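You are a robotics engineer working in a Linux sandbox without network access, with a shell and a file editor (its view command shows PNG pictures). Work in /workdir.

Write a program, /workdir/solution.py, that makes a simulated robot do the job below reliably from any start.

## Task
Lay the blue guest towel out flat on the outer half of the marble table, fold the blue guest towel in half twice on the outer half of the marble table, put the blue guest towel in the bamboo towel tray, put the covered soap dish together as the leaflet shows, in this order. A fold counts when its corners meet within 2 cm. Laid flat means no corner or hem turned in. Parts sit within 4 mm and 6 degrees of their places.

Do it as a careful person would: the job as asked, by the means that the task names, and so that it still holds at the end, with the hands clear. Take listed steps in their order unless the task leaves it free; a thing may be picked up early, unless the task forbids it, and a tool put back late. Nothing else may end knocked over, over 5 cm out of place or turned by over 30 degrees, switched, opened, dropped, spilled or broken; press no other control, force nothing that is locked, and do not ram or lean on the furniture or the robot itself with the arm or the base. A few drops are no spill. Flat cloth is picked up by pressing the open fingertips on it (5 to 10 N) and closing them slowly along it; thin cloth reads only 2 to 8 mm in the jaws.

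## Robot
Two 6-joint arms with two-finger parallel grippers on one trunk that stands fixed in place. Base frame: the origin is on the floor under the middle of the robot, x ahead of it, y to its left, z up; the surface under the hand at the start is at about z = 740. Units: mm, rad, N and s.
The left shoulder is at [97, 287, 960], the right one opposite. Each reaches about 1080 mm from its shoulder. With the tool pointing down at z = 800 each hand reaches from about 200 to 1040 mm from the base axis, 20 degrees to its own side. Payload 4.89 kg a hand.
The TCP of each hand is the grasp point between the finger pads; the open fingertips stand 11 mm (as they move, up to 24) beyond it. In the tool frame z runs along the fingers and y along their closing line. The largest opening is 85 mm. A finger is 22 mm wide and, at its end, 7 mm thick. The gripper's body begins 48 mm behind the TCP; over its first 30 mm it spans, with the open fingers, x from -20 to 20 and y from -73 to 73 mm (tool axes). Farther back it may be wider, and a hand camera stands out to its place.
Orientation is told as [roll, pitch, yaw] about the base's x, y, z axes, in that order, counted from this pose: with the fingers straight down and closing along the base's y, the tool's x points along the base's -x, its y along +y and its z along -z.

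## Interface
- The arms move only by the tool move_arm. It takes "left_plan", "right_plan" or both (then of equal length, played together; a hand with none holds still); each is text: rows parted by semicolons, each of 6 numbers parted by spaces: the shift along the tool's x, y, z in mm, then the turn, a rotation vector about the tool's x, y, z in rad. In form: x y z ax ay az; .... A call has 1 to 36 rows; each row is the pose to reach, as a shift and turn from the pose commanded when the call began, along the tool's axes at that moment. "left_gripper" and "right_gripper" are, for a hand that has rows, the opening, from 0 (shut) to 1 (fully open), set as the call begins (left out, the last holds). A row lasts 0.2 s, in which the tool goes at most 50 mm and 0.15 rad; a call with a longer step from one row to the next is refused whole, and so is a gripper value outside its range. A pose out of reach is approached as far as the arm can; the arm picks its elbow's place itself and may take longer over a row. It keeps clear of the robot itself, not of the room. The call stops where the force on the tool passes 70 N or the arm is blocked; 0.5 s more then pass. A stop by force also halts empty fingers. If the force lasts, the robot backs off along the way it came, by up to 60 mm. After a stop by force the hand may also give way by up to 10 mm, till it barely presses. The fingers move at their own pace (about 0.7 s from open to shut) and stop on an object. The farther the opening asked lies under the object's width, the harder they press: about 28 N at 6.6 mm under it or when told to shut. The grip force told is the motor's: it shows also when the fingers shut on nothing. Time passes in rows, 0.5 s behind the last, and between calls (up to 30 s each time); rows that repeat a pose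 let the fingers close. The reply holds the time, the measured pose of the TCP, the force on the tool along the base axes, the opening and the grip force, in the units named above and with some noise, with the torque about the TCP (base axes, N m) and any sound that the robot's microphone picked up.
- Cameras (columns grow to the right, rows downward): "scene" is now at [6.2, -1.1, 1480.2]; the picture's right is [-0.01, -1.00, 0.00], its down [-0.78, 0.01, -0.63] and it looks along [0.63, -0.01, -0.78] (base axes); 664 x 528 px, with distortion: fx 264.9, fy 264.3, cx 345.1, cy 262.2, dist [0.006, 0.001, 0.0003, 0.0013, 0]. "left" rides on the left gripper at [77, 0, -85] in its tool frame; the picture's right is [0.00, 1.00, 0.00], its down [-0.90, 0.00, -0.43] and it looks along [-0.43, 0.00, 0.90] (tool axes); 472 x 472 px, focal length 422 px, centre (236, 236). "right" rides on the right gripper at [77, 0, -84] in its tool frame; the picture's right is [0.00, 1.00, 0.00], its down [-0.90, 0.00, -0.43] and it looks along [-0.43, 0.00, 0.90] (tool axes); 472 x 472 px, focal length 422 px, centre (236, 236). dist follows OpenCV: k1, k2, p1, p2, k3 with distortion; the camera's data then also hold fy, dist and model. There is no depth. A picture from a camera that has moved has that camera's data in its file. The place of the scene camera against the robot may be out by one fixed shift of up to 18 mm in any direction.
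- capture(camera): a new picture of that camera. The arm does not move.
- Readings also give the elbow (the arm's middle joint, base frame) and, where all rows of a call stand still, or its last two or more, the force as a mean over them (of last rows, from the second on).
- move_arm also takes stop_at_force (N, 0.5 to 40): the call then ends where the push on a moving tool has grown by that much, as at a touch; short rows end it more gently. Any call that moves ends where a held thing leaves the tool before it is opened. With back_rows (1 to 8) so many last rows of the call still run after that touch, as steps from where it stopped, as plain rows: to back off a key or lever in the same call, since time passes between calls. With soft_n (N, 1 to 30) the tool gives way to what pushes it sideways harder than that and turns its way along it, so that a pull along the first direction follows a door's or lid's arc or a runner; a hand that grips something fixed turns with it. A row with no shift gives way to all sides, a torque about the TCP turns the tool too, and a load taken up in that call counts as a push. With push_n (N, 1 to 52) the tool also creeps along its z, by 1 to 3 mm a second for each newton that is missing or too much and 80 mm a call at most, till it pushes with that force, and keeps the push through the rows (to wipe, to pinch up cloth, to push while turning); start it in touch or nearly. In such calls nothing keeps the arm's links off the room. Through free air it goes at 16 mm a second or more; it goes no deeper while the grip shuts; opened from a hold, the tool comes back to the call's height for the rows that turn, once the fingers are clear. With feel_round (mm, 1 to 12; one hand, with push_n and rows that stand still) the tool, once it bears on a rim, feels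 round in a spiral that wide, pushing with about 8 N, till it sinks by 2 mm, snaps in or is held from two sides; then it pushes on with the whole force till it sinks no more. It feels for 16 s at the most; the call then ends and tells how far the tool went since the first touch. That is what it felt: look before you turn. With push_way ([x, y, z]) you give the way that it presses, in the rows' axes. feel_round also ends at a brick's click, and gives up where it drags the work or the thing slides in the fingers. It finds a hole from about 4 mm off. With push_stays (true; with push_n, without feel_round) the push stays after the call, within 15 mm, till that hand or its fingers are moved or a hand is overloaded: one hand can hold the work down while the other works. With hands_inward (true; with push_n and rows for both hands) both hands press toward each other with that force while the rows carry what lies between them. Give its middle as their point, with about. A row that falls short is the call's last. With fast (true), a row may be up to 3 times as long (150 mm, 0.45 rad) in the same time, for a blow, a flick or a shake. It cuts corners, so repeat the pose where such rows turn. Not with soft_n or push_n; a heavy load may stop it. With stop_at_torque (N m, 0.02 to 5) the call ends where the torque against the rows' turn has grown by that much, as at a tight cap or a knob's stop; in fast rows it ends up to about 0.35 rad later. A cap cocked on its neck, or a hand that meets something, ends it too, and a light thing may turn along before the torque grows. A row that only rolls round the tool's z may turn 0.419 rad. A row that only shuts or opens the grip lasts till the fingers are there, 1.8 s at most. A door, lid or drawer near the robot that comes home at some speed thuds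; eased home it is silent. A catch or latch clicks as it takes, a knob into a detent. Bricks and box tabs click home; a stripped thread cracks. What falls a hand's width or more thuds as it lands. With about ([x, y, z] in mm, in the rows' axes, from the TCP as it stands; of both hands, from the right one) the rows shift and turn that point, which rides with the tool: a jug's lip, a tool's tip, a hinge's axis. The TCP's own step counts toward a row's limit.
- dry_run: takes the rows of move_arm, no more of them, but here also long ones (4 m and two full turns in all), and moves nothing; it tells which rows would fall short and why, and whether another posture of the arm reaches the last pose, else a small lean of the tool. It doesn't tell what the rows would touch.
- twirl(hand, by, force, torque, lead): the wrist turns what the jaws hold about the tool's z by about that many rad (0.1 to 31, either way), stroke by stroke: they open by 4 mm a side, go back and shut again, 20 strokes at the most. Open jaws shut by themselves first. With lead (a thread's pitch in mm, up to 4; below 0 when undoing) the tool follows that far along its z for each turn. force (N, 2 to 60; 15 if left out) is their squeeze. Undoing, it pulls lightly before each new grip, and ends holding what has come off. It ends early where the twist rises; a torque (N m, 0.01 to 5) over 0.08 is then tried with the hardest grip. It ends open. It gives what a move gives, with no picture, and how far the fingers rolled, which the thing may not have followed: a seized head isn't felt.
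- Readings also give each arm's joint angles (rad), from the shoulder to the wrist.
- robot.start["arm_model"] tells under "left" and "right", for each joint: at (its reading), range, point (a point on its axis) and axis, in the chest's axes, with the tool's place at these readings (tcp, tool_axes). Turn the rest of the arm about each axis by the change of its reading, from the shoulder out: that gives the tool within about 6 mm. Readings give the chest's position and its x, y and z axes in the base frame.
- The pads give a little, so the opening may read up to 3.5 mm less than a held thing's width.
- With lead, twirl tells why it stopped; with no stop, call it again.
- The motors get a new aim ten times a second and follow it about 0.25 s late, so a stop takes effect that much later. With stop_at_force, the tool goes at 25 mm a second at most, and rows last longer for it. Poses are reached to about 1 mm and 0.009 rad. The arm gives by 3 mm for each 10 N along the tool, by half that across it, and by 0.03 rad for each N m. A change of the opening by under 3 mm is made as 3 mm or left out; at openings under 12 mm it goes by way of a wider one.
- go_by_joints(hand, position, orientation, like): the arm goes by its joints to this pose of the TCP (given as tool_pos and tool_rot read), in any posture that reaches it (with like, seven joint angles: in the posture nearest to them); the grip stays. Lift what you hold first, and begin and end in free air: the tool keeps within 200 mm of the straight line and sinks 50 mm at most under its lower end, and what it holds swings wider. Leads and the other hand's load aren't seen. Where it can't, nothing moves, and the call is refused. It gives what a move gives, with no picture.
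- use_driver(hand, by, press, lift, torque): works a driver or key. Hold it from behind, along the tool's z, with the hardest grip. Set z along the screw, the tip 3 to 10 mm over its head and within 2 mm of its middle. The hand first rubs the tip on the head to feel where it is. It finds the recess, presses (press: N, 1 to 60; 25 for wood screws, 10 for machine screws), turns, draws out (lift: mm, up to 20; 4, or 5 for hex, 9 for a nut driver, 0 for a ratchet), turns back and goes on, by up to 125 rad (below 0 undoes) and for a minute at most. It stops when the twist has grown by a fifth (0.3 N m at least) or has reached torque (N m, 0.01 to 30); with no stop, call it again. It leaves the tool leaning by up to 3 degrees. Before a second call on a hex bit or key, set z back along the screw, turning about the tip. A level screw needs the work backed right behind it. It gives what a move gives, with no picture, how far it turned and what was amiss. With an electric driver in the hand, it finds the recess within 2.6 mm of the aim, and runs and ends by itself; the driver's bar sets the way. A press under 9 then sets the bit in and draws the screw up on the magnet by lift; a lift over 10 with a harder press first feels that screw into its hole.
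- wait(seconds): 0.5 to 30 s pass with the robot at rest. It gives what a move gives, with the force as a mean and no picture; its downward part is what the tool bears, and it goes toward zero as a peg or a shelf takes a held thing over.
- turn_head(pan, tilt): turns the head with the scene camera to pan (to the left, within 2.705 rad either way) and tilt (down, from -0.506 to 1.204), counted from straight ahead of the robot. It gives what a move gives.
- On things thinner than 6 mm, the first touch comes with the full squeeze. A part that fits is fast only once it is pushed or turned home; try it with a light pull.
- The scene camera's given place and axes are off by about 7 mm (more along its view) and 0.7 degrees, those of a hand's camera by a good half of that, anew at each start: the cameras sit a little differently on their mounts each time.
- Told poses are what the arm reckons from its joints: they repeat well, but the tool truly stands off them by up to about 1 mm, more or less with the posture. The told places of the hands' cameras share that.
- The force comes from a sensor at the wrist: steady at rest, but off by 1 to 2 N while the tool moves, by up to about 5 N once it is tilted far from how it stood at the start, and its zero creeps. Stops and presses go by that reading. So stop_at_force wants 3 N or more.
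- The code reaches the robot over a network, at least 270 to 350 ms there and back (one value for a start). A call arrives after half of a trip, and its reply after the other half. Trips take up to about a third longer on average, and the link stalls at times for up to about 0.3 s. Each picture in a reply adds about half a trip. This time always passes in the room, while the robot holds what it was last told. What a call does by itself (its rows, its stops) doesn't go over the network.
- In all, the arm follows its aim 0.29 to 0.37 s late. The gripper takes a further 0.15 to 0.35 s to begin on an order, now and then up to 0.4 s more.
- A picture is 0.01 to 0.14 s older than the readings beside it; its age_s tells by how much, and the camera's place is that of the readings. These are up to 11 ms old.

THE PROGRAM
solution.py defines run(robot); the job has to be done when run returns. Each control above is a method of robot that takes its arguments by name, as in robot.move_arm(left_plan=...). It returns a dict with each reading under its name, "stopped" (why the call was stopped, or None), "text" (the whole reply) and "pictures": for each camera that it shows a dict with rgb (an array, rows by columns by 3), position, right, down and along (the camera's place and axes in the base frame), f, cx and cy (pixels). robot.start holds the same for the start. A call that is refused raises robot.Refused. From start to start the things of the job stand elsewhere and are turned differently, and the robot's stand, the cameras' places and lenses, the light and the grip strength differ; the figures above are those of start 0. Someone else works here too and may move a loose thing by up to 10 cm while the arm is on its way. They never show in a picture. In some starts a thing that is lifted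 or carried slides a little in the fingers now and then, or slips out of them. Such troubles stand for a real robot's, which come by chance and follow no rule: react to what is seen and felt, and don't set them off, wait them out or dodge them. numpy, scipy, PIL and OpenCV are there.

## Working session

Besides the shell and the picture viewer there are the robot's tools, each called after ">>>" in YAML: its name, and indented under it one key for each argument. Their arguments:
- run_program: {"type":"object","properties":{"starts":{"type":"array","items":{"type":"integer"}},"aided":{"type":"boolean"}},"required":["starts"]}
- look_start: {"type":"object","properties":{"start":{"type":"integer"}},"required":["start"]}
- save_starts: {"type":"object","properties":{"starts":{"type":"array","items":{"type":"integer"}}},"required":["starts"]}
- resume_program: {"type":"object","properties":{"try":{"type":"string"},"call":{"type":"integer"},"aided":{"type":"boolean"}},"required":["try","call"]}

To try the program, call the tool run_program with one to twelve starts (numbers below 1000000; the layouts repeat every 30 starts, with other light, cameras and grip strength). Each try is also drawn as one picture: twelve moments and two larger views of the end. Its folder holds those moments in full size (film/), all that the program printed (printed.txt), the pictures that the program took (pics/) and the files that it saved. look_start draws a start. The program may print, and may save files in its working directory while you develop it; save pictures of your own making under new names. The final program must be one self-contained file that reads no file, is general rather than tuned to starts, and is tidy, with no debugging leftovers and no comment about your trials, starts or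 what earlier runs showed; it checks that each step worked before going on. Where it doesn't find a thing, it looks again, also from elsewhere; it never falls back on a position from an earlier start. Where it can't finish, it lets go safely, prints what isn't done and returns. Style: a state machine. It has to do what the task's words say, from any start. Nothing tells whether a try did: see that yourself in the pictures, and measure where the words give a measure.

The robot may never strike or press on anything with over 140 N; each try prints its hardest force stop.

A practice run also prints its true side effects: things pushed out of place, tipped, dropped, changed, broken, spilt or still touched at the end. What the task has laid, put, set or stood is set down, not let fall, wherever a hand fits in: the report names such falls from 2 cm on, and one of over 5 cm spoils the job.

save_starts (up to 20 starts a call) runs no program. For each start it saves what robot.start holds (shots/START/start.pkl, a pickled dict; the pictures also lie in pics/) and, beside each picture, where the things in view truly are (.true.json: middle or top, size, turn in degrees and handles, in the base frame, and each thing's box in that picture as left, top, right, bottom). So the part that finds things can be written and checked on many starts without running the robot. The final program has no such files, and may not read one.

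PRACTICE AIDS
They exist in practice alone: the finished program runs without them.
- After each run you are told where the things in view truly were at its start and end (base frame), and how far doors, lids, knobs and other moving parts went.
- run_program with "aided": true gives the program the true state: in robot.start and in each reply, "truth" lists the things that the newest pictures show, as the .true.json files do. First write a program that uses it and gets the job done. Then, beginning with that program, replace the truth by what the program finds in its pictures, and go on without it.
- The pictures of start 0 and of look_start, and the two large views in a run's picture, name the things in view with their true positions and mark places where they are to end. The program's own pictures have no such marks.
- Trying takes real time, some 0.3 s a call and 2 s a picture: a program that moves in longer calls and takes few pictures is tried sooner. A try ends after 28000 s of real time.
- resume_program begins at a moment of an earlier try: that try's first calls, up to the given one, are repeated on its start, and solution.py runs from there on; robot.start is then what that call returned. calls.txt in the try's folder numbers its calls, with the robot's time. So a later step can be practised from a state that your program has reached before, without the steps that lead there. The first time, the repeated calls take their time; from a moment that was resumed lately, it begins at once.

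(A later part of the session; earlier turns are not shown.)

```bash
cd /workdir; ls runs | tail -30; wc -l src/*.py dev/*.py; for s in 0 12 4 1 3 13 2 7 18 24 16 27; do echo "== $s"; grep -h "start\|RESULT\|pinched\|towel\|whole\|!!" runs/012_start$s/log.txt | cut -c1-260 | head -30; done
```

```text
010_start0
010_start10
010_start11
010_start19
010_start21
010_start25
011_start0
011_start1
011_start11
011_start12
011_start21
011_start25
011_start26
011_start29
011_start3
011_start4
011_start5
011_start8
012_start0
012_start1
012_start12
012_start13
012_start16
012_start18
012_start2
012_start24
012_start27
012_start3
012_start4
012_start7
   109 src/a_geometry.py
   290 src/b_pictures.py
    78 src/c_things.py
   139 src/d_towel.py
   168 src/e_arms.py
   590 src/f_job.py
    82 dev/base0.py
    78 dev/base1.py
   176 dev/base2.py
    29 dev/cam.py
   158 dev/exp3.py
   187 dev/exp4.py
   236 dev/exp5.py
    62 dev/fing.py
    16 dev/fing2.py
    18 dev/fing3.py
    40 dev/fing4.py
    57 dev/hook.py
     4 dev/ids.py
    25 dev/lib.py
    37 dev/mock.py
    81 dev/mock2.py
    19 dev/mont.py
    12 dev/show.py
    10 dev/t1.py
    20 dev/t2.py
    38 dev/t3.py
    17 dev/t4.py
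    21 dev/t5.py
    12 dev/t6.py
    18 dev/t7.py
    15 dev/t8.py
    18 dev/t9.py
    13 dev/v1.py
     9 dev/x1.py
   106 dev/x2.py
  2988 total
== 0
start 0 ('A', 'diag', 0, 'mid', 'fold')
      towel [[713, -77, 743], [600, -56, 743], [502, -104, 759], [613, 149, 748]] 0.29
inspect_towel (call 16)
    whole True area 0.279 flaw inf  [(array([616.1, 147.6, 746.9]), np.float32(0.31)), (array([ 500.5, -104. ,  753.8]), np.float32(0.27))]
inspect_towel (call 30)
      towel [[703, -247, 743], [407, -237, 747], [420, 203, 743], [706, 198, 744]] 1.0
    whole True area 0.970 flaw 5.8 [285.6 444.1 293.3 438. ] [(array([616.1, 147.6, 746.9]), np.float32(0.31)), (array([ 500.5, -104. ,  753.8]), np.float32(0.27))]
F1 pinched False [52.1, 52.5]
!! Not done: fold the towel in half
!! Not done: fold the towel in half again
!! Not done: put the towel in the tray
!! Not done: put the soap dish together
== 12
start 12 ('A', 'edge', 0, 'side', 'fold')
      towel [[716, 85, 743], [602, 119, 742], [474, 94, 763], [625, 328, 746]] 0.33
inspect_towel (call 16)
    whole True area 0.315 flaw inf  [(array([624. , 326.2, 746.5]), np.float32(0.29)), (array([474.3,  95.6, 758.5]), np.float32(0.33))]
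inspect_towel (call 30)
      towel [[715, -141, 743], [419, -135, 747], [417, 305, 743], [705, 305, 743]] 1.0
    whole True area 0.973 flaw 4.7 [286.7 443.5 291.  440.6] [(array([624. , 326.2, 746.5]), np.float32(0.29)), (array([474.3,  95.6, 758.5]), np.float32(0.33))]
F1 pinched True [2.9, 4.3]
      towel [[702, -142, 741], [441, -140, 747], [435, 304, 743], [693, 296, 759]] 0.95
      towel [[517, -141, 797], [441, -140, 747], [435, 304, 743], [511, 296, 815]] 0.54
      towel [[517, -141, 797], [441, -140, 747], [435, 304, 743], [512, 296, 815]] 0.54
      towel [[473, -141, 755], [439, -139, 745], [434, 303, 743], [466, 296, 773]] 0.5
      towel [[454, -133, 772], [440, -139, 745], [434, 304, 743], [450, 293, 752]] 0.52
      towel [[440, -133, 760], [440, -139, 745], [434, 304, 743], [450, 293, 752]] 0.52
RESULT F1 [ 16. -11.   9.] [ 0.  6. 15.]
F2 pinched True [10.8]
      towel [[444, -123, 770], [443, -133, 745], [427, 283, 743], [442, 272, 752]] 0.52
      towel [[437, 156, 844], [435, 155, 820], [427, 283, 743], [442, 272, 752]] 0.31
      towel [[437, 226, 790], [434, 225, 766], [426, 287, 743], [442, 276, 752]] 0.28
      towel [[432, 246, 786], [430, 231, 782], [426, 287, 743], [442, 276, 752]] 0.28
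      towel [[438, 293, 756], [433, 281, 760], [426, 287, 743], [442, 277, 749]] 0.29
RESULT F2 [[16.0, -10.0, 6.0], [12.0, 6.0, 13.0], [7.0, -6.0, 17.0]] spread 19
C pinched True 18.0
      towel [[443, 276, 756], [436, 262, 761], [430, 272, 743], [445, 261, 749]] 0.26
      towel [[473, -170, 797], [463, -148, 820], [468, -182, 760], [482, -192, 790]] 0.09
      towel [[472, -272, 760], [452, -291, 760], [462, -252, 751], [481, -276, 755]] 0.27
RESULT C [[19.0, -24.0, 4.0], [10.0, -20.0, 9.0], [-10.0, -39.0, 9.0]] spread 40
!! Not done: fold the towel in half
!! Not done: fold the towel in half again
!! Not done: put the towel in the tray
== 4
start 4 ('A', 'edge', 0.5, 'mid', 'hem')
      towel [[706, -71, 743], [595, -28, 743], [503, -64, 778], [642, 167, 746]] 0.29
inspect_towel (call 16)
    whole True area 0.273 flaw inf  [(array([641.2, 164.5, 749.4]), np.float32(0.32)), (array([500.2, -63.6, 779.2]), np.float32(0.31))]
inspect_towel (call 30)
      towel [[728, -180, 743], [433, -166, 751], [429, 270, 743], [715, 253, 743]] 0.98
    whole True area 0.954 flaw 8.9 [287.7 426.2 293.4 435.7] [(array([641.2, 164.5, 749.4]), np.float32(0.32)), (array([500.2, -63.6, 779.2]), np.float32(0.31))]
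F1 pinched True [2.4, 3.8]
      towel [[712, -179, 742], [452, -175, 751], [435, 268, 743], [702, 253, 760]] 0.97
      towel [[527, -176, 802], [452, -175, 751], [435, 268, 743], [505, 264, 819]] 0.56
      towel [[482, -176, 759], [451, -175, 751], [435, 268, 743], [458, 265, 776]] 0.51
      towel [[457, -172, 777], [451, -176, 750], [435, 268, 743], [448, 264, 758]] 0.51
      towel [[448, -174, 762], [450, -176, 747], [435, 268, 743], [447, 265, 750]] 0.51
RESULT F1 [12. -3.  7.] [-2.  2. 15.]
F2 pinched True [8.0]
      towel [[473, -188, 779], [469, -200, 743], [434, 242, 743], [446, 239, 750]] 0.48
      towel [[454, 130, 865], [445, 97, 831], [434, 242, 743], [446, 239, 750]] 0.26
!! Interrupted: the right hand fell short
!! Interrupted: the right hand fell short
!! Interrupted: the right hand fell short
!! Interrupted: the right hand fell short
!! Interrupted: the right hand fell short
!! Interrupted: the right hand fell short
!! Interrupted: the right hand fell short
!! Interrupted: the right hand fell short
!! Interrupted: the right hand fell short
!! Interrupted: the right hand fell short
!! Interrupted: the right hand fell short
!! Giving up: could not move freely
!! Could not tidy up: the right hand fell short
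== 1
start 1 ('A', 'diag', 0.5, 'diag', 'two')
      towel [[785, 35, 744], [682, 96, 743], [574, 87, 779], [751, 292, 747]] 0.32
inspect_towel (call 16)
    whole True area 0.299 flaw inf  [(array([749.7, 288.6, 749.4]), np.float32(0.3)), (array([577.9,  83.1, 767.8]), np.float32(0.32))]
inspect_towel (call 30)
      towel [[746, -78, 743], [452, -56, 747], [475, 384, 743], [761, 364, 745]] 1.0
    whole True area 0.968 flaw 5.2 [289.  439.5 293.2 439.8] [(array([749.7, 288.6, 749.4]), np.float32(0.3)), (array([577.9,  83.1, 767.8]), np.float32(0.32))]
F1 pinched True [4.5, 2.4]
      towel [[737, -64, 742], [469, -56, 747], [492, 383, 743], [750, 352, 748]] 0.98
!! Interrupted: stopped in row 5 (right hand): the held thing left the tool; the commanded pose is now the measured one
inspect_towel (call 46)
      towel [[764, -55, 743], [473, -57, 747], [486, 383, 743], [766, 381, 743]] 0.98
    whole True area 0.950 flaw 6.1 [276.3 433.9 287.  439.1] [(array([760.3, -53. , 746.5]), np.float32(0.31)), (array([473.8, -57.5, 746.5]), np.float32(0.32))]
inspect_towel (call 61)
      towel [[756, -122, 745], [472, -105, 749], [499, 341, 743], [795, 311, 743]] 1.0
    whole True area 0.972 flaw 5.4 [294.6 438.1 285.8 446.1] [(array([760.3, -53. , 746.5]), np.float32(0.31)), (array([473.8, -57.5, 746.5]), np.float32(0.32))]
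F1 pinched True [4.5, 3.6]
      towel [[745, -107, 743], [484, -104, 749], [518, 339, 743], [783, 297, 744]] 0.98
      towel [[562, -91, 804], [487, -104, 749], [511, 339, 743], [588, 309, 806]] 0.58
      towel [[519, -84, 761], [483, -103, 749], [511, 340, 743], [533, 310, 761]] 0.52
      towel [[519, -84, 762], [483, -103, 749], [511, 340, 743], [533, 310, 761]] 0.52
      towel [[497, -90, 772], [483, -102, 749], [511, 339, 743], [520, 324, 774]] 0.52
      towel [[490, -97, 757], [483, -102, 749], [511, 339, 743], [513, 332, 763]] 0.52
RESULT F1 [ 2. -7. 20.] [7. 5. 8.]
F2 pinched True [7.5]
      towel [[513, -88, 779], [505, -82, 754], [515, 320, 743], [516, 312, 763]] 0.49
      towel [[544, 226, 861], [538, 212, 839], [515, 320, 743], [516, 312, 763]] 0.29
!! Interrupted: the right hand fell short
!! Interrupted: the right hand fell short
!! Interrupted: the right hand fell short
== 3
start 3 ('B', 'diag', 0, 'diag', 'two')
      towel [[583, 142, 743], [472, 199, 743], [368, 186, 777], [546, 397, 749]] 0.31
inspect_towel (call 16)
    whole True area 0.297 flaw inf  [(array([545.4, 396.5, 746.5]), np.float32(0.28)), (array([369.3, 186.2, 767.4]), np.float32(0.37))]
inspect_towel (call 31)
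      towel [[595, -60, 743], [302, -26, 747], [331, 405, 745], [615, 386, 743]] 0.98
    whole True area 0.959 flaw 6.3 [287.6 443.9 293.7 430.2] [(array([545.4, 396.5, 746.5]), np.float32(0.28)), (array([369.3, 186.2, 767.4]), np.float32(0.37))]
F1 pinched True [4.3, 2.6]
      towel [[600, -47, 743], [308, -22, 747], [343, 391, 751], [602, 376, 743]] 1.0
      towel [[600, -47, 743], [308, -22, 747], [331, 82, 828], [581, 60, 822]] 0.56
      towel [[600, -47, 743], [308, -22, 747], [331, 82, 828], [582, 60, 822]] 0.56
      towel [[595, -71, 743], [309, -27, 747], [332, 5, 765], [576, -19, 757]] 0.52
      towel [[595, -71, 743], [309, -27, 747], [332, 4, 765], [576, -19, 757]] 0.52
      towel [[595, -71, 743], [307, -27, 748], [318, -5, 762], [585, -35, 775]] 0.52
      towel [[595, -71, 743], [307, -27, 748], [314, -7, 751], [595, -43, 762]] 0.52
RESULT F1 [ 0. 28. 19.] [ 7. 20.  3.]
F2 pinched True [5.0, 3.3]
      towel [[592, -60, 743], [318, -28, 747], [327, -8, 750], [593, -25, 775]] 0.5
      towel [[585, 20, 745], [318, -28, 747], [327, -9, 750], [398, 10, 839]] 0.36
      towel [[586, 20, 745], [318, -28, 747], [327, -9, 750], [398, 10, 839]] 0.36
      towel [[542, 16, 778], [318, -29, 747], [327, -10, 750], [351, 19, 800]] 0.32
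      towel [[565, 42, 756], [318, -29, 747], [327, -10, 750], [330, 12, 788]] 0.33
      towel [[565, 41, 757], [318, -29, 747], [327, -10, 750], [330, 12, 788]] 0.33
      towel [[560, 36, 767], [318, -29, 747], [327, -10, 749], [318, -1, 752]] 0.33
RESULT F2 [[9.0, 19.0, 2.0], [0.0, 28.0, 5.0], [242.0, 65.0, 20.0]] spread 251
C pinched True [17.2, 5.3]
      towel [[535, 28, 742], [313, -15, 744], [316, 6, 758], [312, 20, 767]] 0.28
      towel [[535, 28, 742], [313, -15, 744], [316, 6, 757], [312, 20, 767]] 0.28
      towel [[523, 21, 808], [326, 23, 761], [316, 6, 822], [312, 21, 835]] 0.26
      towel [[523, 21, 808], [328, 26, 760], [316, 6, 822], [312, 21, 835]] 0.26
== 13
start 13 ('B', 'edge', 0, 'edge', 'fold')
      towel [[734, 95, 743], [627, 134, 742], [529, 93, 776], [661, 330, 747]] 0.29
inspect_towel (call 16)
    whole True area 0.271 flaw inf  [(array([662.9, 327.6, 746.5]), np.float32(0.3)), (array([530.2,  90.8, 769.7]), np.float32(0.31))]
inspect_towel (call 31)
      towel [[684, -93, 743], [390, -62, 747], [419, 375, 743], [710, 353, 744]] 1.0
    whole True area 0.978 flaw 5.3 [292.9 445.2 294.3 438.7] [(array([678.6, -92.5, 746.5]), np.float32(0.29)), (array([391.2, -60.6, 751.1]), np.float32(0.31))]
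inspect_towel (call 50)
      towel [[707, -127, 743], [422, -134, 747], [401, 308, 743], [698, 310, 743]] 1.0
    whole True area 0.978 flaw 7.0 [293.5 439.8 283.4 442.8] [(array([678.6, -92.5, 746.5]), np.float32(0.29)), (array([391.2, -60.6, 751.1]), np.float32(0.31))]
F1 pinched True [4.3, 4.3]
      towel [[704, -112, 743], [413, -114, 748], [404, 296, 741], [697, 298, 743]] 0.96
      towel [[704, -112, 743], [413, -114, 748], [411, -7, 817], [701, -5, 816]] 0.55
      towel [[705, -116, 743], [414, -119, 748], [415, -82, 754], [701, -81, 756]] 0.5
      towel [[705, -116, 743], [414, -119, 748], [415, -82, 754], [701, -80, 756]] 0.5
      towel [[705, -116, 743], [414, -119, 748], [426, -96, 788], [700, -92, 781]] 0.5
      towel [[705, -116, 743], [414, -119, 748], [418, -125, 755], [704, -112, 763]] 0.51
RESULT F1 [-1.  4. 20.] [ 4. -6.  7.]
F2 pinched True [6.3, 6.9]
      towel [[688, -102, 744], [442, -123, 748], [445, -128, 755], [686, -111, 763]] 0.47
      towel [[664, -30, 748], [441, -123, 748], [445, -128, 755], [526, -120, 822]] 0.33
      towel [[632, -28, 745], [441, -129, 748], [446, -134, 755], [485, -122, 788]] 0.29
      towel [[632, -29, 745], [441, -129, 748], [446, -134, 755], [485, -122, 788]] 0.29
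      towel [[637, -26, 748], [441, -129, 747], [446, -134, 753], [465, -121, 792]] 0.3
      towel [[637, -25, 749], [441, -129, 745], [446, -134, 750], [429, -128, 749]] 0.31
RESULT F2 [[5.0, -5.0, 5.0], [-12.0, 1.0, 4.0], [196.0, 104.0, 4.0]] spread 232
C pinched True 8.9
      towel [[630, -5, 745], [438, -108, 745], [443, -113, 750], [426, -107, 749]] 0.3
      towel [[646, -491, 824], [642, -370, 754], [620, -368, 752], [509, -579, 794]] 0.13
      towel [[628, -397, 811], [649, -345, 749], [617, -334, 749], [435, -407, 783]] 0.26
== 2
start 2 ('B', 'diag', 0.4, 'diag', 'fold')
      towel [[640, -52, 743], [534, -12, 743], [422, -39, 785], [557, 190, 747]] 0.32
inspect_towel (call 16)
    whole True area 0.305 flaw inf  [(array([556.6, 187.7, 746.5]), np.float32(0.32)), (array([424.8, -42.9, 771.7]), np.float32(0.35))]
inspect_towel (call 31)
      towel [[687, -199, 743], [392, -177, 747], [418, 262, 744], [706, 237, 744]] 1.0
    whole True area 0.970 flaw 6.1 [290.8 437.6 297.4 439.2] [(array([ 684.5, -198.9,  746.5]), np.float32(0.29)), (array([ 399.5, -179.4,  746.5]), np.float32(0.31))]
inspect_towel (call 47)
      towel [[703, -248, 743], [414, -252, 743], [407, 189, 744], [702, 193, 743]] 1.0
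    whole True area 0.985 flaw 6.5 [294.1 441.3 290.3 441.1] [(array([ 684.5, -198.9,  746.5]), np.float32(0.29)), (array([ 399.5, -179.4,  746.5]), np.float32(0.31))]
F1 pinched True [6.8, 2.4]
      towel [[707, -235, 743], [418, -240, 743], [423, 183, 749], [691, 183, 744]] 1.0
      towel [[707, -235, 743], [418, -239, 743], [442, -139, 830], [682, -131, 824]] 0.56
!! Interrupted: the left hand fell short
!! Interrupted: the left hand fell short
!! Interrupted: the left hand fell short
!! Interrupted: the left hand fell short
!! Interrupted: the left hand fell short
inspect_towel (call 70)
      towel [[707, -236, 743], [417, -238, 743], [458, -219, 749], [735, -177, 754]] 0.56
    whole True area 0.536 flaw 37.2 [237.7 272.7 220.8 299. ] [(array([715. ,  -2.9, 746.5]), np.float32(0.31)), (array([418. , -20.9, 746.5]), np.float32(0.32))]
!! Not done: lay the towel out flat
!! Not done: fold the towel in half
!! Not done: fold the towel in half again
!! Not done: put the towel in the tray
!! Not done: put the soap dish together
== 7
start 7 ('B', 'edge', 0.5, 'edge', 'two')
      towel [[701, 86, 743], [588, 108, 743], [473, 56, 747], [582, 313, 747]] 0.32
inspect_towel (call 16)
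    whole True area 0.298 flaw inf  [(array([579.4, 310.7, 748.5]), np.float32(0.32)), (array([476.3,  56.9, 749. ]), np.float32(0.27))]
inspect_towel (call 30)
      towel [[674, -78, 743], [377, -70, 751], [376, 367, 743], [662, 368, 744]] 1.0
    whole True area 0.967 flaw 4.9 [285.6 442.7 294.1 438.2] [(array([579.4, 310.7, 748.5]), np.float32(0.32)), (array([476.3,  56.9, 749. ]), np.float32(0.27))]
F1 pinched True [4.3, 6.2]
      towel [[677, -58, 743], [381, -53, 751], [378, 355, 743], [658, 355, 743]] 0.96
      towel [[677, -58, 743], [381, -53, 751], [380, 52, 821], [669, 50, 822]] 0.55
      towel [[676, -60, 743], [381, -54, 751], [381, -23, 761], [672, -27, 760]] 0.5
      towel [[677, -60, 743], [381, -54, 750], [391, -52, 780], [676, -47, 774]] 0.5
      towel [[677, -60, 743], [380, -55, 744], [386, -64, 751], [676, -59, 760]] 0.51
RESULT F1 [-1.  1. 17.] [ 6. -9.  7.]
F2 pinched True [12.1, 9.4]
      towel [[661, -58, 743], [407, -61, 744], [413, -70, 751], [660, -58, 759]] 0.45
      towel [[496, -64, 806], [406, -61, 744], [412, -70, 751], [488, -64, 823]] 0.28
      towel [[455, -65, 771], [405, -61, 745], [411, -70, 752], [445, -65, 787]] 0.25
      towel [[431, -58, 800], [405, -61, 745], [411, -70, 751], [418, -52, 809]] 0.25
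      towel [[430, -58, 800], [405, -61, 745], [411, -70, 751], [418, -52, 809]] 0.25
      towel [[411, -66, 766], [405, -61, 743], [411, -70, 749], [386, -63, 753]] 0.27
RESULT F2 [[6.0, -9.0, 6.0], [-19.0, -2.0, 10.0], [6.0, -5.0, 23.0]] spread 26
C pinched True [9.4, 14.0]
      towel [[416, -47, 784], [406, -53, 748], [418, -61, 756], [389, -56, 758]] 0.25
      towel [[416, -47, 784], [407, -53, 748], [418, -60, 757], [389, -56, 759]] 0.25
      towel [[414, -37, 854], [407, -43, 750], [415, -53, 823], [387, -50, 822]] 0.23
      towel [[414, -37, 854], [407, -43, 750], [416, -53, 822], [387, -50, 822]] 0.23
      towel [[422, -347, 799], [491, -243, 748], [424, -362, 767], [396, -360, 767]] 0.25
      towel [[422, -370, 763], [491, -244, 749], [426, -365, 749], [396, -361, 753]] 0.27
RESULT C [[-65.0, -121.0, 0.0], [-95.0, -117.0, 4.0], [-69.0, -126.0, 14.0]] spread 151
== 18
start 18 ('A', 'ridge', 0.5, 'side', 'two')
      towel [[660, 19, 743], [555, 76, 743], [445, 69, 786], [617, 269, 748]] 0.32
inspect_towel (call 16)
    whole True area 0.309 flaw inf  [(array([614. , 268.8, 746.5]), np.float32(0.3)), (array([444.5,  58.8, 746.5]), np.float32(0.35))]
inspect_towel (call 22)
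    whole True area 0.309 flaw inf  [(array([615. , 267.4, 747.8]), np.float32(0.3)), (array([444.4,  59.1, 746.5]), np.float32(0.36))]
inspect_towel (call 38)
      towel [[644, -179, 743], [350, -157, 747], [372, 281, 743], [660, 258, 744]] 0.99
    whole True area 0.965 flaw 5.4 [290.1 435.6 293.7 436. ] [(array([615. , 267.4, 747.8]), np.float32(0.3)), (array([444.4,  59.1, 746.5]), np.float32(0.36))]
F1 pinched True [4.3, 4.0]
      towel [[618, -180, 742], [380, -161, 748], [391, 283, 743], [649, 252, 743]] 0.93
      towel [[461, -171, 795], [380, -161, 748], [391, 283, 743], [487, 266, 787]] 0.51
      towel [[423, -169, 759], [378, -160, 745], [386, 282, 743], [451, 270, 754]] 0.5
      towel [[441, -164, 767], [378, -160, 745], [386, 281, 743], [451, 272, 765]] 0.51
!! Interrupted: the left hand fell short
!! Interrupted: the left hand fell short
!! Interrupted: the left hand fell short
!! Interrupted: the left hand fell short
!! Interrupted: the left hand fell short
!! Interrupted: the left hand fell short
!! Interrupted: the left hand fell short
!! Interrupted: the left hand fell short
!! Interrupted: the left hand fell short
!! Interrupted: the left hand fell short
!! Interrupted: the left hand fell short
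!! Giving up: could not move freely
!! Could not tidy up: the left hand fell short
!! Not done: fold the towel in half
!! Not done: fold the towel in half again
!! Not done: put the towel in the tray
== 24
start 24 ('A', 'edge', 0.9, 'side', 'hem')
      towel [[600, 31, 743], [488, 53, 743], [404, 0, 776], [489, 255, 747]] 0.29
inspect_towel (call 16)
    whole True area 0.273 flaw inf  [(array([487.1, 251.5, 746.5]), np.float32(0.33)), (array([400.9,  -1. , 772.2]), np.float32(0.28))]
inspect_towel (call 31)
      towel [[596, -131, 743], [301, -99, 747], [332, 336, 743], [609, 313, 746]] 0.99
    whole True area 0.956 flaw 6.0 [277.7 438.7 293.1 437.9] [(array([ 591.4, -129.1,  746.5]), np.float32(0.29)), (array([300.4, -97.6, 746.5]), np.float32(0.31))]
inspect_towel (call 48)
      towel [[603, -160, 748], [316, -170, 747], [292, 270, 743], [587, 282, 745]] 1.0
    whole True area 0.981 flaw 5.8 [294.7 440.5 291.1 441.7] [(array([584.9, 275.8, 749.6]), np.float32(0.31)), (array([292.3, 265.7, 746.5]), np.float32(0.33))]
inspect_towel (call 67)
      towel [[613, -126, 746], [320, -128, 748], [320, 314, 747], [606, 315, 743]] 1.0
    whole True area 0.983 flaw 5.8 [289.9 441.8 294.5 442.5] [(array([584.9, 275.8, 749.6]), np.float32(0.31)), (array([292.3, 265.7, 746.5]), np.float32(0.33))]
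F1 pinched True [3.7, 4.8]
      towel [[597, -119, 760], [340, -130, 748], [334, 313, 746], [595, 314, 745]] 0.94
!! Interrupted: the left hand fell short
!! Interrupted: the left hand fell short
!! Interrupted: the left hand fell short
!! Interrupted: the left hand fell short
!! Interrupted: the left hand fell short
!! Interrupted: the left hand fell short
!! Interrupted: the left hand fell short
!! Interrupted: the left hand fell short
!! Interrupted: the left hand fell short
!! Interrupted: the left hand fell short
!! Interrupted: the left hand fell short
!! Giving up: could not move freely
!! Could not tidy up: the left hand fell short
!! Not done: fold the towel in half
!! Not done: fold the towel in half again
== 16
start 16 ('B', 'diag', 0, 'edge', 'hem')
      towel [[729, 74, 743], [616, 104, 742], [534, 60, 775], [640, 304, 747]] 0.29
inspect_towel (call 16)
    whole True area 0.288 flaw inf  [(array([643.3, 299.7, 752. ]), np.float32(0.28)), (array([534.8,  57.8, 770.1]), np.float32(0.35))]
inspect_towel (call 31)
      towel [[716, -151, 743], [420, -136, 746], [425, 301, 743], [713, 289, 743]] 0.98
    whole True area 0.962 flaw 6.1 [289.7 433.8 294.8 436.8] [(array([643.3, 299.7, 752. ]), np.float32(0.28)), (array([534.8,  57.8, 770.1]), np.float32(0.35))]
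F1 pinched False [51.9, 52.5]
!! Not done: fold the towel in half
!! Not done: fold the towel in half again
!! Not done: put the towel in the tray
!! Not done: put the soap dish together
== 27
start 27 ('A', 'diag', 0, 'diag', 'fold')
      towel [[689, 134, 743], [571, 159, 743], [449, 123, 760], [593, 360, 746]] 0.32
inspect_towel (call 16)
    whole True area 0.298 flaw inf  [(array([590.2, 359.5, 751.3]), np.float32(0.29)), (array([448.9, 124.8, 756.1]), np.float32(0.3))]
inspect_towel (call 30)
      towel [[665, -80, 743], [370, -71, 747], [371, 367, 743], [658, 366, 743]] 1.0
    whole True area 0.968 flaw 5.3 [285.3 442.4 294.1 437.5] [(array([590.2, 359.5, 751.3]), np.float32(0.29)), (array([448.9, 124.8, 756.1]), np.float32(0.3))]
F1 pinched True [4.1, 2.7]
      towel [[655, -64, 751], [388, -70, 747], [387, 369, 743], [647, 352, 743]] 0.99
      towel [[462, -52, 810], [392, -70, 747], [376, 369, 743], [459, 345, 800]] 0.57
      towel [[417, -45, 765], [395, -71, 745], [374, 370, 743], [402, 341, 757]] 0.51
      towel [[400, -51, 755], [395, -70, 748], [374, 370, 743], [388, 351, 772]] 0.52
      towel [[400, -51, 755], [395, -70, 748], [374, 370, 743], [383, 356, 767]] 0.52
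RESULT F1 [  9. -14.  24.] [ 5. 19.  7.]
F2 pinched True [7.1]
      towel [[410, -39, 778], [416, -48, 743], [377, 355, 743], [386, 340, 767]] 0.5
      towel [[409, 238, 861], [422, 245, 822], [377, 355, 743], [386, 341, 767]] 0.29
      towel [[410, 309, 805], [422, 318, 767], [380, 368, 743], [389, 352, 768]] 0.27
      towel [[395, 318, 806], [415, 314, 797], [380, 368, 743], [389, 353, 768]] 0.27
      towel [[387, 368, 759], [402, 343, 776], [380, 368, 743], [382, 360, 754]] 0.27
RESULT F2 [[2.0, -8.0, 11.0], [7.0, 0.0, 16.0], [22.0, -25.0, 33.0]] spread 33
C pinched True 15.0
      towel [[389, 345, 760], [404, 320, 776], [381, 347, 743], [383, 338, 756]] 0.24
      towel [[461, -87, 802], [465, -76, 836], [460, -95, 781], [466, -91, 796]] 0.1
      towel [[465, -208, 762], [462, -232, 777], [443, -213, 749], [453, -215, 762]] 0.23
      towel [[465, -208, 762], [462, -231, 777], [443, -212, 749], [453, -214, 762]] 0.27
RESULT C [[10.0, -2.0, 13.0], [22.0, 4.0, 13.0], [19.0, -19.0, 28.0]] spread 27
!! Not done: fold the towel in half
!! Not done: fold the towel in half again
!! Not done: put the towel in the tray
```

```bash
cd /workdir; cat src/e_arms.py; cat dev/x2.py
```

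```text
# ---------------------------------------------------------------- the arms

OPEN = 85.0
SIDE = {'left': 1, 'right': -1}
PAN_AXIS = {'left': np.array([60.0, 420.0, 960.0]), 'right': np.array([60.0, -420.0, 960.0])}

Leg = namedtuple('Leg', 'poses step', defaults=[45.0])


class Interrupted(Exception):
    """A motion ended before its goal."""


def shifted(pose, shift):
    return Pose(pose.place + shift, pose.axes)


def lean(axes, way, angle):
    """The tool's axes with the wrist leaned toward a level direction."""
    return turn(angle * np.cross(UP, way)) @ axes


def reaching(hand, tips, axes, opening=0.0):
    """Pose with the fingertips at a point and the wrist leaned toward the shoulder as far as the reach demands."""
    out = tips - PAN_AXIS[hand]
    radius = np.sqrt(max(out[:2] @ out[:2] - 134.0 ** 2, 1.0))
    length = 242 + fingertip(opening)
    angles = np.arange(0, 1.15, 0.01)
    sines, cosines = np.sin(angles), np.cos(angles)
    near = np.hypot(radius - length * sines - 100 * cosines, out[2] + length * cosines - 100 * sines) < 790
    axes = lean(axes, -unit(at(out, 0)), angles[near.argmax()] if near.any() else angles[-1])
    return Pose(tips - axes[:, 2] * fingertip(opening), axes)


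def closing_along(way, near):
    """Axes of a downward tool that closes along a level direction, with its yaw near the given one."""
    return downward(near + wrap(heading(way) - np.pi / 2 - near, np.pi))


class Arms:
    """Moves the hands by poses in the base frame and takes their cameras' pictures."""

    def __init__(self, robot):
        self.robot = robot
        self.readings = dict(robot.start)
        self.aim = {hand: self.tool(hand) for hand in HANDS}
        self.calibration = {hand: UNCALIBRATED for hand in HANDS}

    def tool(self, hand):
        roll, pitch, yaw = self.readings[hand + '_tool_rot']
        return Pose(np.array(self.readings[hand + '_tool_pos'], float), downward(yaw, pitch, roll))

    def opening(self, hand):
        return self.readings[hand + '_width']

    def fingertips(self, hand):
        return to_base(self.tool(hand), UP * fingertip(self.opening(hand)))

    def support(self, hand):
        """The force with which the hand bears on what is under it."""
        return self.readings[hand + '_ft_force'][2]

    def look(self, hand):
        """A picture from the hand at rest. It also tells the tool's pose better than the readings do."""
        picture = self.robot.capture(camera=hand)['pictures'][hand]
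        if self.opening(hand) > OPEN - 1 and self.calibration[hand].share < 0.95:
            self.calibration[hand] = max(self.calibration[hand], calibrate(picture), key=lambda found: found.share)
        view = View(picture, self.calibration[hand], self.opening(hand))
        self.aim[hand] = view.tool
        return view

    def look_from(self, poses):
        """Pictures from the given poses, with the fingers open."""
        self.move(Leg(poses), grip={hand: OPEN for hand in poses}, hold=1)
        for _ in range(2):
            if min(self.opening(hand) for hand in poses) < OPEN - 1:
                self.stay(poses, 2)
        return [self.look(hand) for hand in poses]

    def play(self, paths, grip=None, **options):
        """One call of the robot. Returns why it ended early, if it did."""
        for hand, path in paths.items():
            aim = self.aim[hand]
            rows = [np.r_[to_own(aim, pose.place), turn_between(aim.axes, pose.axes)] for pose in path]
            options[hand + '_plan'] = '; '.join(' '.join('%.4f' % value for value in row) for row in rows)
        for hand, opening in (grip or {}).items():
            options[hand + '_gripper'] = opening / OPEN
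        reply = self.robot.move_arm(**options)
        self.readings.update(reply)
        stop, pushing = reply['stopped'], 'push_n' in options
        for hand, path in paths.items():
            tool = self.tool(hand)
            if distance(tool.place, path[-1].place) > 10 or distance(turn_between(tool.axes, path[-1].axes), 0) > 0.1:
                stop = stop or (None if pushing else 'the %s hand fell short' % hand)
        for hand, path in paths.items():
            self.aim[hand] = self.tool(hand) if stop or pushing else path[-1]
        return stop

    def stay(self, hands, rows=1, opening=None, **options):
        grip = None if opening is None else {hand: opening for hand in hands}
        return self.play({hand: [self.aim[hand]] * rows for hand in hands}, grip, **options)

    def rows(self, legs):
        """The legs cut into rows short enough for the robot."""
        now = {hand: self.aim[hand] for leg in legs for hand in leg.poses}
        paths = {hand: [] for hand in now}
        for leg in legs:
            goal = {**now, **leg.poses}
            shifts = {hand: goal[hand].place - now[hand].place for hand in now}
            turns = {hand: turn_between(now[hand].axes, goal[hand].axes) for hand in now}
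            count = 1 + int(max(max(distance(shifts[hand], 0) / leg.step, distance(turns[hand], 0) / 0.14)
                                for hand in now) - 1e-3)
            for hand, (place, axes) in now.items():
                paths[hand] += [Pose(place + share * shifts[hand], axes @ turn(share * turns[hand]))
                                for share in np.arange(1, count + 1) / count]
            now = goal
        return paths

    def move(self, *legs, grip=None, hold=0):
        paths = {hand: path + path[-1:] * hold for hand, path in self.rows(legs).items()}
        for first in range(0, max(map(len, paths.values())), 36):
            stop = self.play({hand: path[first:first + 36] for hand, path in paths.items()}, grip)
            if stop:
                raise Interrupted(stop)

    def feel(self, leg, force):
        """Move till the force grows by so much. Returns whether it did."""
        return bool(self.play({hand: path[:36] for hand, path in self.rows([leg]).items()}, stop_at_force=force))

    def rise(self, hands, z):
        """Lift the hands that are lower than z straight up to it."""
        poses = {hand: shifted(self.aim[hand], UP * (z - self.aim[hand].place[2]))
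                 for hand in hands if self.aim[hand].place[2] < z - 1}
        if poses:
            self.move(Leg(poses))

    def pinch(self, poses, opening):
        """Press the open fingertips on cloth and shut them along it. Returns whether all hands hold some."""
        above = {hand: shifted(pose, 60 * UP) for hand, pose in poses.items()}
        self.move(Leg(above), Leg(poses, 30), grip={hand: opening for hand in poses})
        for _ in range(4):
            self.stay(poses, 3, push_n=7)
            if min(self.support(hand) for hand in poses) > 3:
                break
        self.stay(poses, 2, opening=0, push_n=7)
        if min(self.opening(hand) for hand in poses) > 1.2:
            return True
        self.release(poses, opening)
        return False

    def release(self, hands, opening, back=45.0):
        """Open the fingers and draw them back along their length."""
        self.stay(hands, opening=opening)
        self.move(Leg({hand: shifted(self.aim[hand], -back * self.aim[hand].axes[:, 2]) for hand in hands}, 15))


def dragging(ends, axes, way, length, run, floor, last, step):
    """Legs that lay hanging cloth down: its hem is drawn along the floor for run, then the rest is paid out.

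    ends and axes give each hand's last fingertip place and orientation, last its height over the floor.
    """
    stations = ((-run, length + 40, 45), (-run, length + 12, 30), (15 - run, length - 15, 15),
                (0.12 * length, length - 30, step), (0.44 * length, 0.68 * length, step),
                (0.72 * length, 0.33 * length, step), (length - 30, last + 16, step), (length, last, 12))
    return [Leg({hand: reaching(hand, at(end + way * (along - length), floor + max(height, last)), axes[hand])
                 for hand, end in ends.items()}, pace) for along, height, pace in stations]
# experiments: corner to corner folds, placed by truth
VAR={0:('A','diag',0,'mid','fold'),12:('A','edge',0,'side','fold'),4:('A','edge',.5,'mid','hem'),1:('A','diag',.5,'diag','two'),
     3:('B','diag',0,'diag','two'),13:('B','edge',0,'edge','fold'),2:('B','diag',.4,'diag','fold'),7:('B','edge',.5,'edge','two'),
     18:('A','ridge',.5,'side','two'),24:('A','edge',.9,'side','hem'),16:('B','diag',0,'edge','hem'),27:('A','diag',0,'diag','fold')}
def SETUP(job,robot):
    job.id=which(robot); job.var=VAR[job.id]; say('start',job.id,job.var)
def truth(job,hands=('left',)):
    for h in hands: job.arms.look(h)
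    return np.array(TRUTH['C'],float)
def fold(job,G,last,tilt,tag,apex=.7):
    """G: hand -> (corner ids, target ids, fn C->(point, inward)) ; style gives opening, inset at pinch, inset at the end"""
    arms=job.arms; hs=list(G); C=np.array(TRUTH['C'],float); poses={}
    for h,g in G.items():
        p,v=g['src'](C); poses[h]=reaching(h,at(p+g['inset']*v,g['z']),closing_along(v,g['yaw0']),g['w'])
    arms.move(Leg({h:shifted(poses[h],120*UP) for h in hs}),grip={h:G[h]['w'] for h in hs})
    ok=arms.pinch(poses,G[hs[0]]['w']); say(tag,'pinched',ok,[arms.opening(h) for h in hs])
    if not ok: return False
    C=truth(job,hs); S={h:arms.fingertips(h) for h in hs}; A0={h:arms.aim[h].axes for h in hs}
    def ends(C):
        E={}
        for h,g in G.items():
            p,v=g['dst'](C); E[h]=(at(p+g['end']*v,last),closing_along(v,g['yaw1']))
        return E
    def station(E,f,hh):
        out={}
        for h in hs:
            e,A=E[h]; d=at(e-S[h],0); R=distance(d,0)/2
            ax=A0[h]@turn(min(f*1.1,1)*turn_between(A0[h],lean(A,unit(d),tilt)))
            out[h]=reaching(h,S[h]+(e-S[h])*f+UP*hh*R*apex,ax)
        return out
    E=ends(C)
    arms.move(*[Leg(station(E,f,hh),24) for f,hh in((.04,.25),(.14,.6),(.32,.92),(.5,1),(.68,.82),(.8,.6))])
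    C=truth(job,hs); E=ends(C)
    arms.move(*[Leg(station(E,f,hh),st) for f,hh,st in((.9,.33,18),(.97,.12,12),(1,0,8))])
    C=truth(job,hs); say(tag,'aim',[E[h][0] for h in hs])
    arms.stay(hs,opening=40); truth(job,hs)
    arms.move(Leg({h:shifted(arms.aim[h],-45*arms.aim[h].axes[:,2]) for h in hs},15))
    arms.look_from({h:viewpoint(E[h][0],260,closing_along(G[h]['dst'](C)[1],G[h]['yaw1'])) for h in hs})
    return True
def flat(v): return unit(at(v,0))
def spread(C): return max(distance(a[:2],b[:2]) for a in C for b in C)
def experiment(job):
    arms=job.arms; order,style,tilt,second,carry=job.var; C=np.array(TRUTH['C'],float)
    m=C.mean(0); k=lambda a,b:int(np.argmax((C-m)@(a,b,0)))
    FL,FR,NL,NR=k(1,1),k(1,-1),k(-1,1),k(-1,-1)
    def spec(style,src,dst,y0,y1,layers=1,side=16):
        # src,dst: fn C->(corner, way into the cloth along the fold direction, way into the cloth along the edge)
        def conv(f):
            def g(C):
                p,a,b=f(C)
                return (p,unit(a+b)) if style=='diag' else (p+side*b,a)
            return g
        w,inset,end={'diag':(52,16,36),'edge':(44,14,30),'ridge':(40,28,42)}[style] if layers==1 else {'diag':(66,24,46),'edge':(60,20,40)}[style]
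        if style!='diag': y0=y1=(y0+y1)/2
        return dict(src=conv(src),dst=conv(dst),w=w,inset=inset,end=end,yaw0=y0,yaw1=y1,z=743+5*layers)
    q=np.pi/4
    if order=='A':
        X=flat(C[FL]+C[FR]-C[NL]-C[NR]); Y=flat(C[FL]+C[NL]-C[FR]-C[NR])
        G={'left':spec(style,lambda C:(C[FL],-X,-Y),lambda C:(C[NL],X,-Y),-q,-3*q),'right':spec(style,lambda C:(C[FR],-X,Y),lambda C:(C[NR],X,Y),q,3*q)}
        if not fold(job,G,757+6*tilt,tilt,'F1'): return
        C=np.array(TRUTH['C'],float); say('RESULT F1',C[FL]-C[NL],C[FR]-C[NR])
        Y=flat(C[FL]+C[NL]-C[FR]-C[NR]); X=np.cross(Y,UP)
        job.park('left')
        G={'right':spec('diag' if second=='diag' else 'edge',lambda C:((C[FR]+C[NR])/2,Y,X),lambda C:((C[FL]+C[NL])/2,-Y,X),-q,q,2,72 if second=='mid' else 28)}
        if not fold(job,G,771+6*tilt,tilt,'F2',.6): return
        C=np.array(TRUTH['C'],float); say('RESULT F2',(C-C[NL])[[FL,FR,NR]].tolist(),'spread %.0f'%spread(C))
        mid=C.mean(0)+70*X-110*Y; seq=[NL,FL,FR,NR]; crease=-1
    else:
        X=flat(C[FL]+C[FR]-C[NL]-C[NR]); Y=flat(C[FL]+C[NL]-C[FR]-C[NR])
        G={'left':spec(style,lambda C:(C[FL],-Y,-X),lambda C:(C[FR],Y,-X),-q,q),'right':spec(style,lambda C:(C[NL],-Y,X),lambda C:(C[NR],Y,X),q,-q)}
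        if not fold(job,G,757+6*tilt,tilt,'F1',.6): return
        C=np.array(TRUTH['C'],float); say('RESULT F1',C[FL]-C[FR],C[NL]-C[NR])
        X=flat(C[FL]+C[FR]-C[NL]-C[NR]); Y=np.cross(UP,X)
        far=lambda C:(C[FL]+C[FR])/2; near=lambda C:(C[NL]+C[NR])/2
        arms.move(Leg({'left':Pose(at(far(C)+205*Y,930),downward(-q))}))
        G={'left':spec(second,lambda C:(far(C)+212*Y,-X,-Y),lambda C:(near(C)+212*Y,X,-Y),-q,-3*q,2,20),'right':spec(second,lambda C:(far(C),-X,Y),lambda C:(near(C),X,Y),q,3*q,2,20)}
        if not fold(job,G,771+6*tilt,tilt,'F2'): return
        C=np.array(TRUTH['C'],float); say('RESULT F2',(C-C[NR])[[NL,FL,FR]].tolist(),'spread %.0f'%spread(C))
        mid=C.mean(0)+70*X+110*Y; seq=[NR,NL,FL,FR]; crease=1
    job.park('left'); job.look_at_stack(mid,TABLE_Z); cl=job.cloth; say('stack',cl.length,cl.width)
    along=cl.lengthwise(); R,Lf=cl.end(-along),cl.end(along)
    if carry=='two':
        job.slide_tray(shifted(job.tray,LEFT*(R.middle[1]-195-job.tray.place[1]))); arms.rise(HANDS,900)
        poses={h:reaching(h,e.middle-SIDE[h]*20*along+16*UP,lean(closing_along(along,0),SIDE[h]*along,.15),70) for h,e in(('left',Lf),('right',R))}
        arms.move(Leg({h:shifted(poses[h],120*UP) for h in HANDS}),grip={h:70 for h in HANDS})
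        say('C pinched',arms.pinch(poses,70),[arms.opening(h) for h in HANDS]); truth(job,HANDS)
        c=(arms.fingertips('left')+arms.fingertips('right'))/2; d=at(job.tray.place-c,0); A=dict(arms.aim)
        arms.move(Leg({h:shifted(A[h],75*UP) for h in HANDS},18)); truth(job,HANDS)
        arms.move(Leg({h:shifted(A[h],d+75*UP) for h in HANDS},25),Leg({h:shifted(A[h],d+14*UP) for h in HANDS},15)); truth(job,HANDS)
        arms.release(HANDS,55); job.park('left')
    else:
        s=crease if carry=='fold' else -crease; e=Lf if s>0 else R
        ax=lean(closing_along(along,0),s*along,.1 if carry=='fold' else .25)
        grasp=reaching('right',e.middle-s*17*along+14*UP,ax,70)
        say('C pinched',arms.pinch({'right':grasp},70),arms.opening('right')); truth(job,['right'])
        hang=distance(R.middle,Lf.middle)-31; way=s*job.tray.axes[:,0]; held=arms.aim['right']; ax=closing_along(way,0)
        legs=dragging({'right':job.tray.place+(hang-112)*way},{'right':ax},way,hang,60,TRAY_FLOOR,22,22)
        arms.move(Leg({'right':shifted(held,-20*s*along+60*UP)},25),Leg({'right':Pose(held.place-70*s*along+(hang+40)*UP,ax)},35),legs[0],hold=3); truth(job,['right'])
        arms.move(*legs[1:]); truth(job,['right']); arms.release(['right'],45)
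    job.look_at_stack(job.tray.place,TRAY_FLOOR)
    C=np.array(TRUTH['C'],float); say('RESULT C',(C-C[seq[0]])[seq[1:]].tolist(),'spread %.0f'%spread(C))
def ROUTE(job,name,out):
    if out==job.fold_lengthwise:
        job.arms.robot.state='exp'; experiment(job); return None
    if name=='inspect_towel' and job.tries['lay the towel out flat']>3: return None
    return out
```

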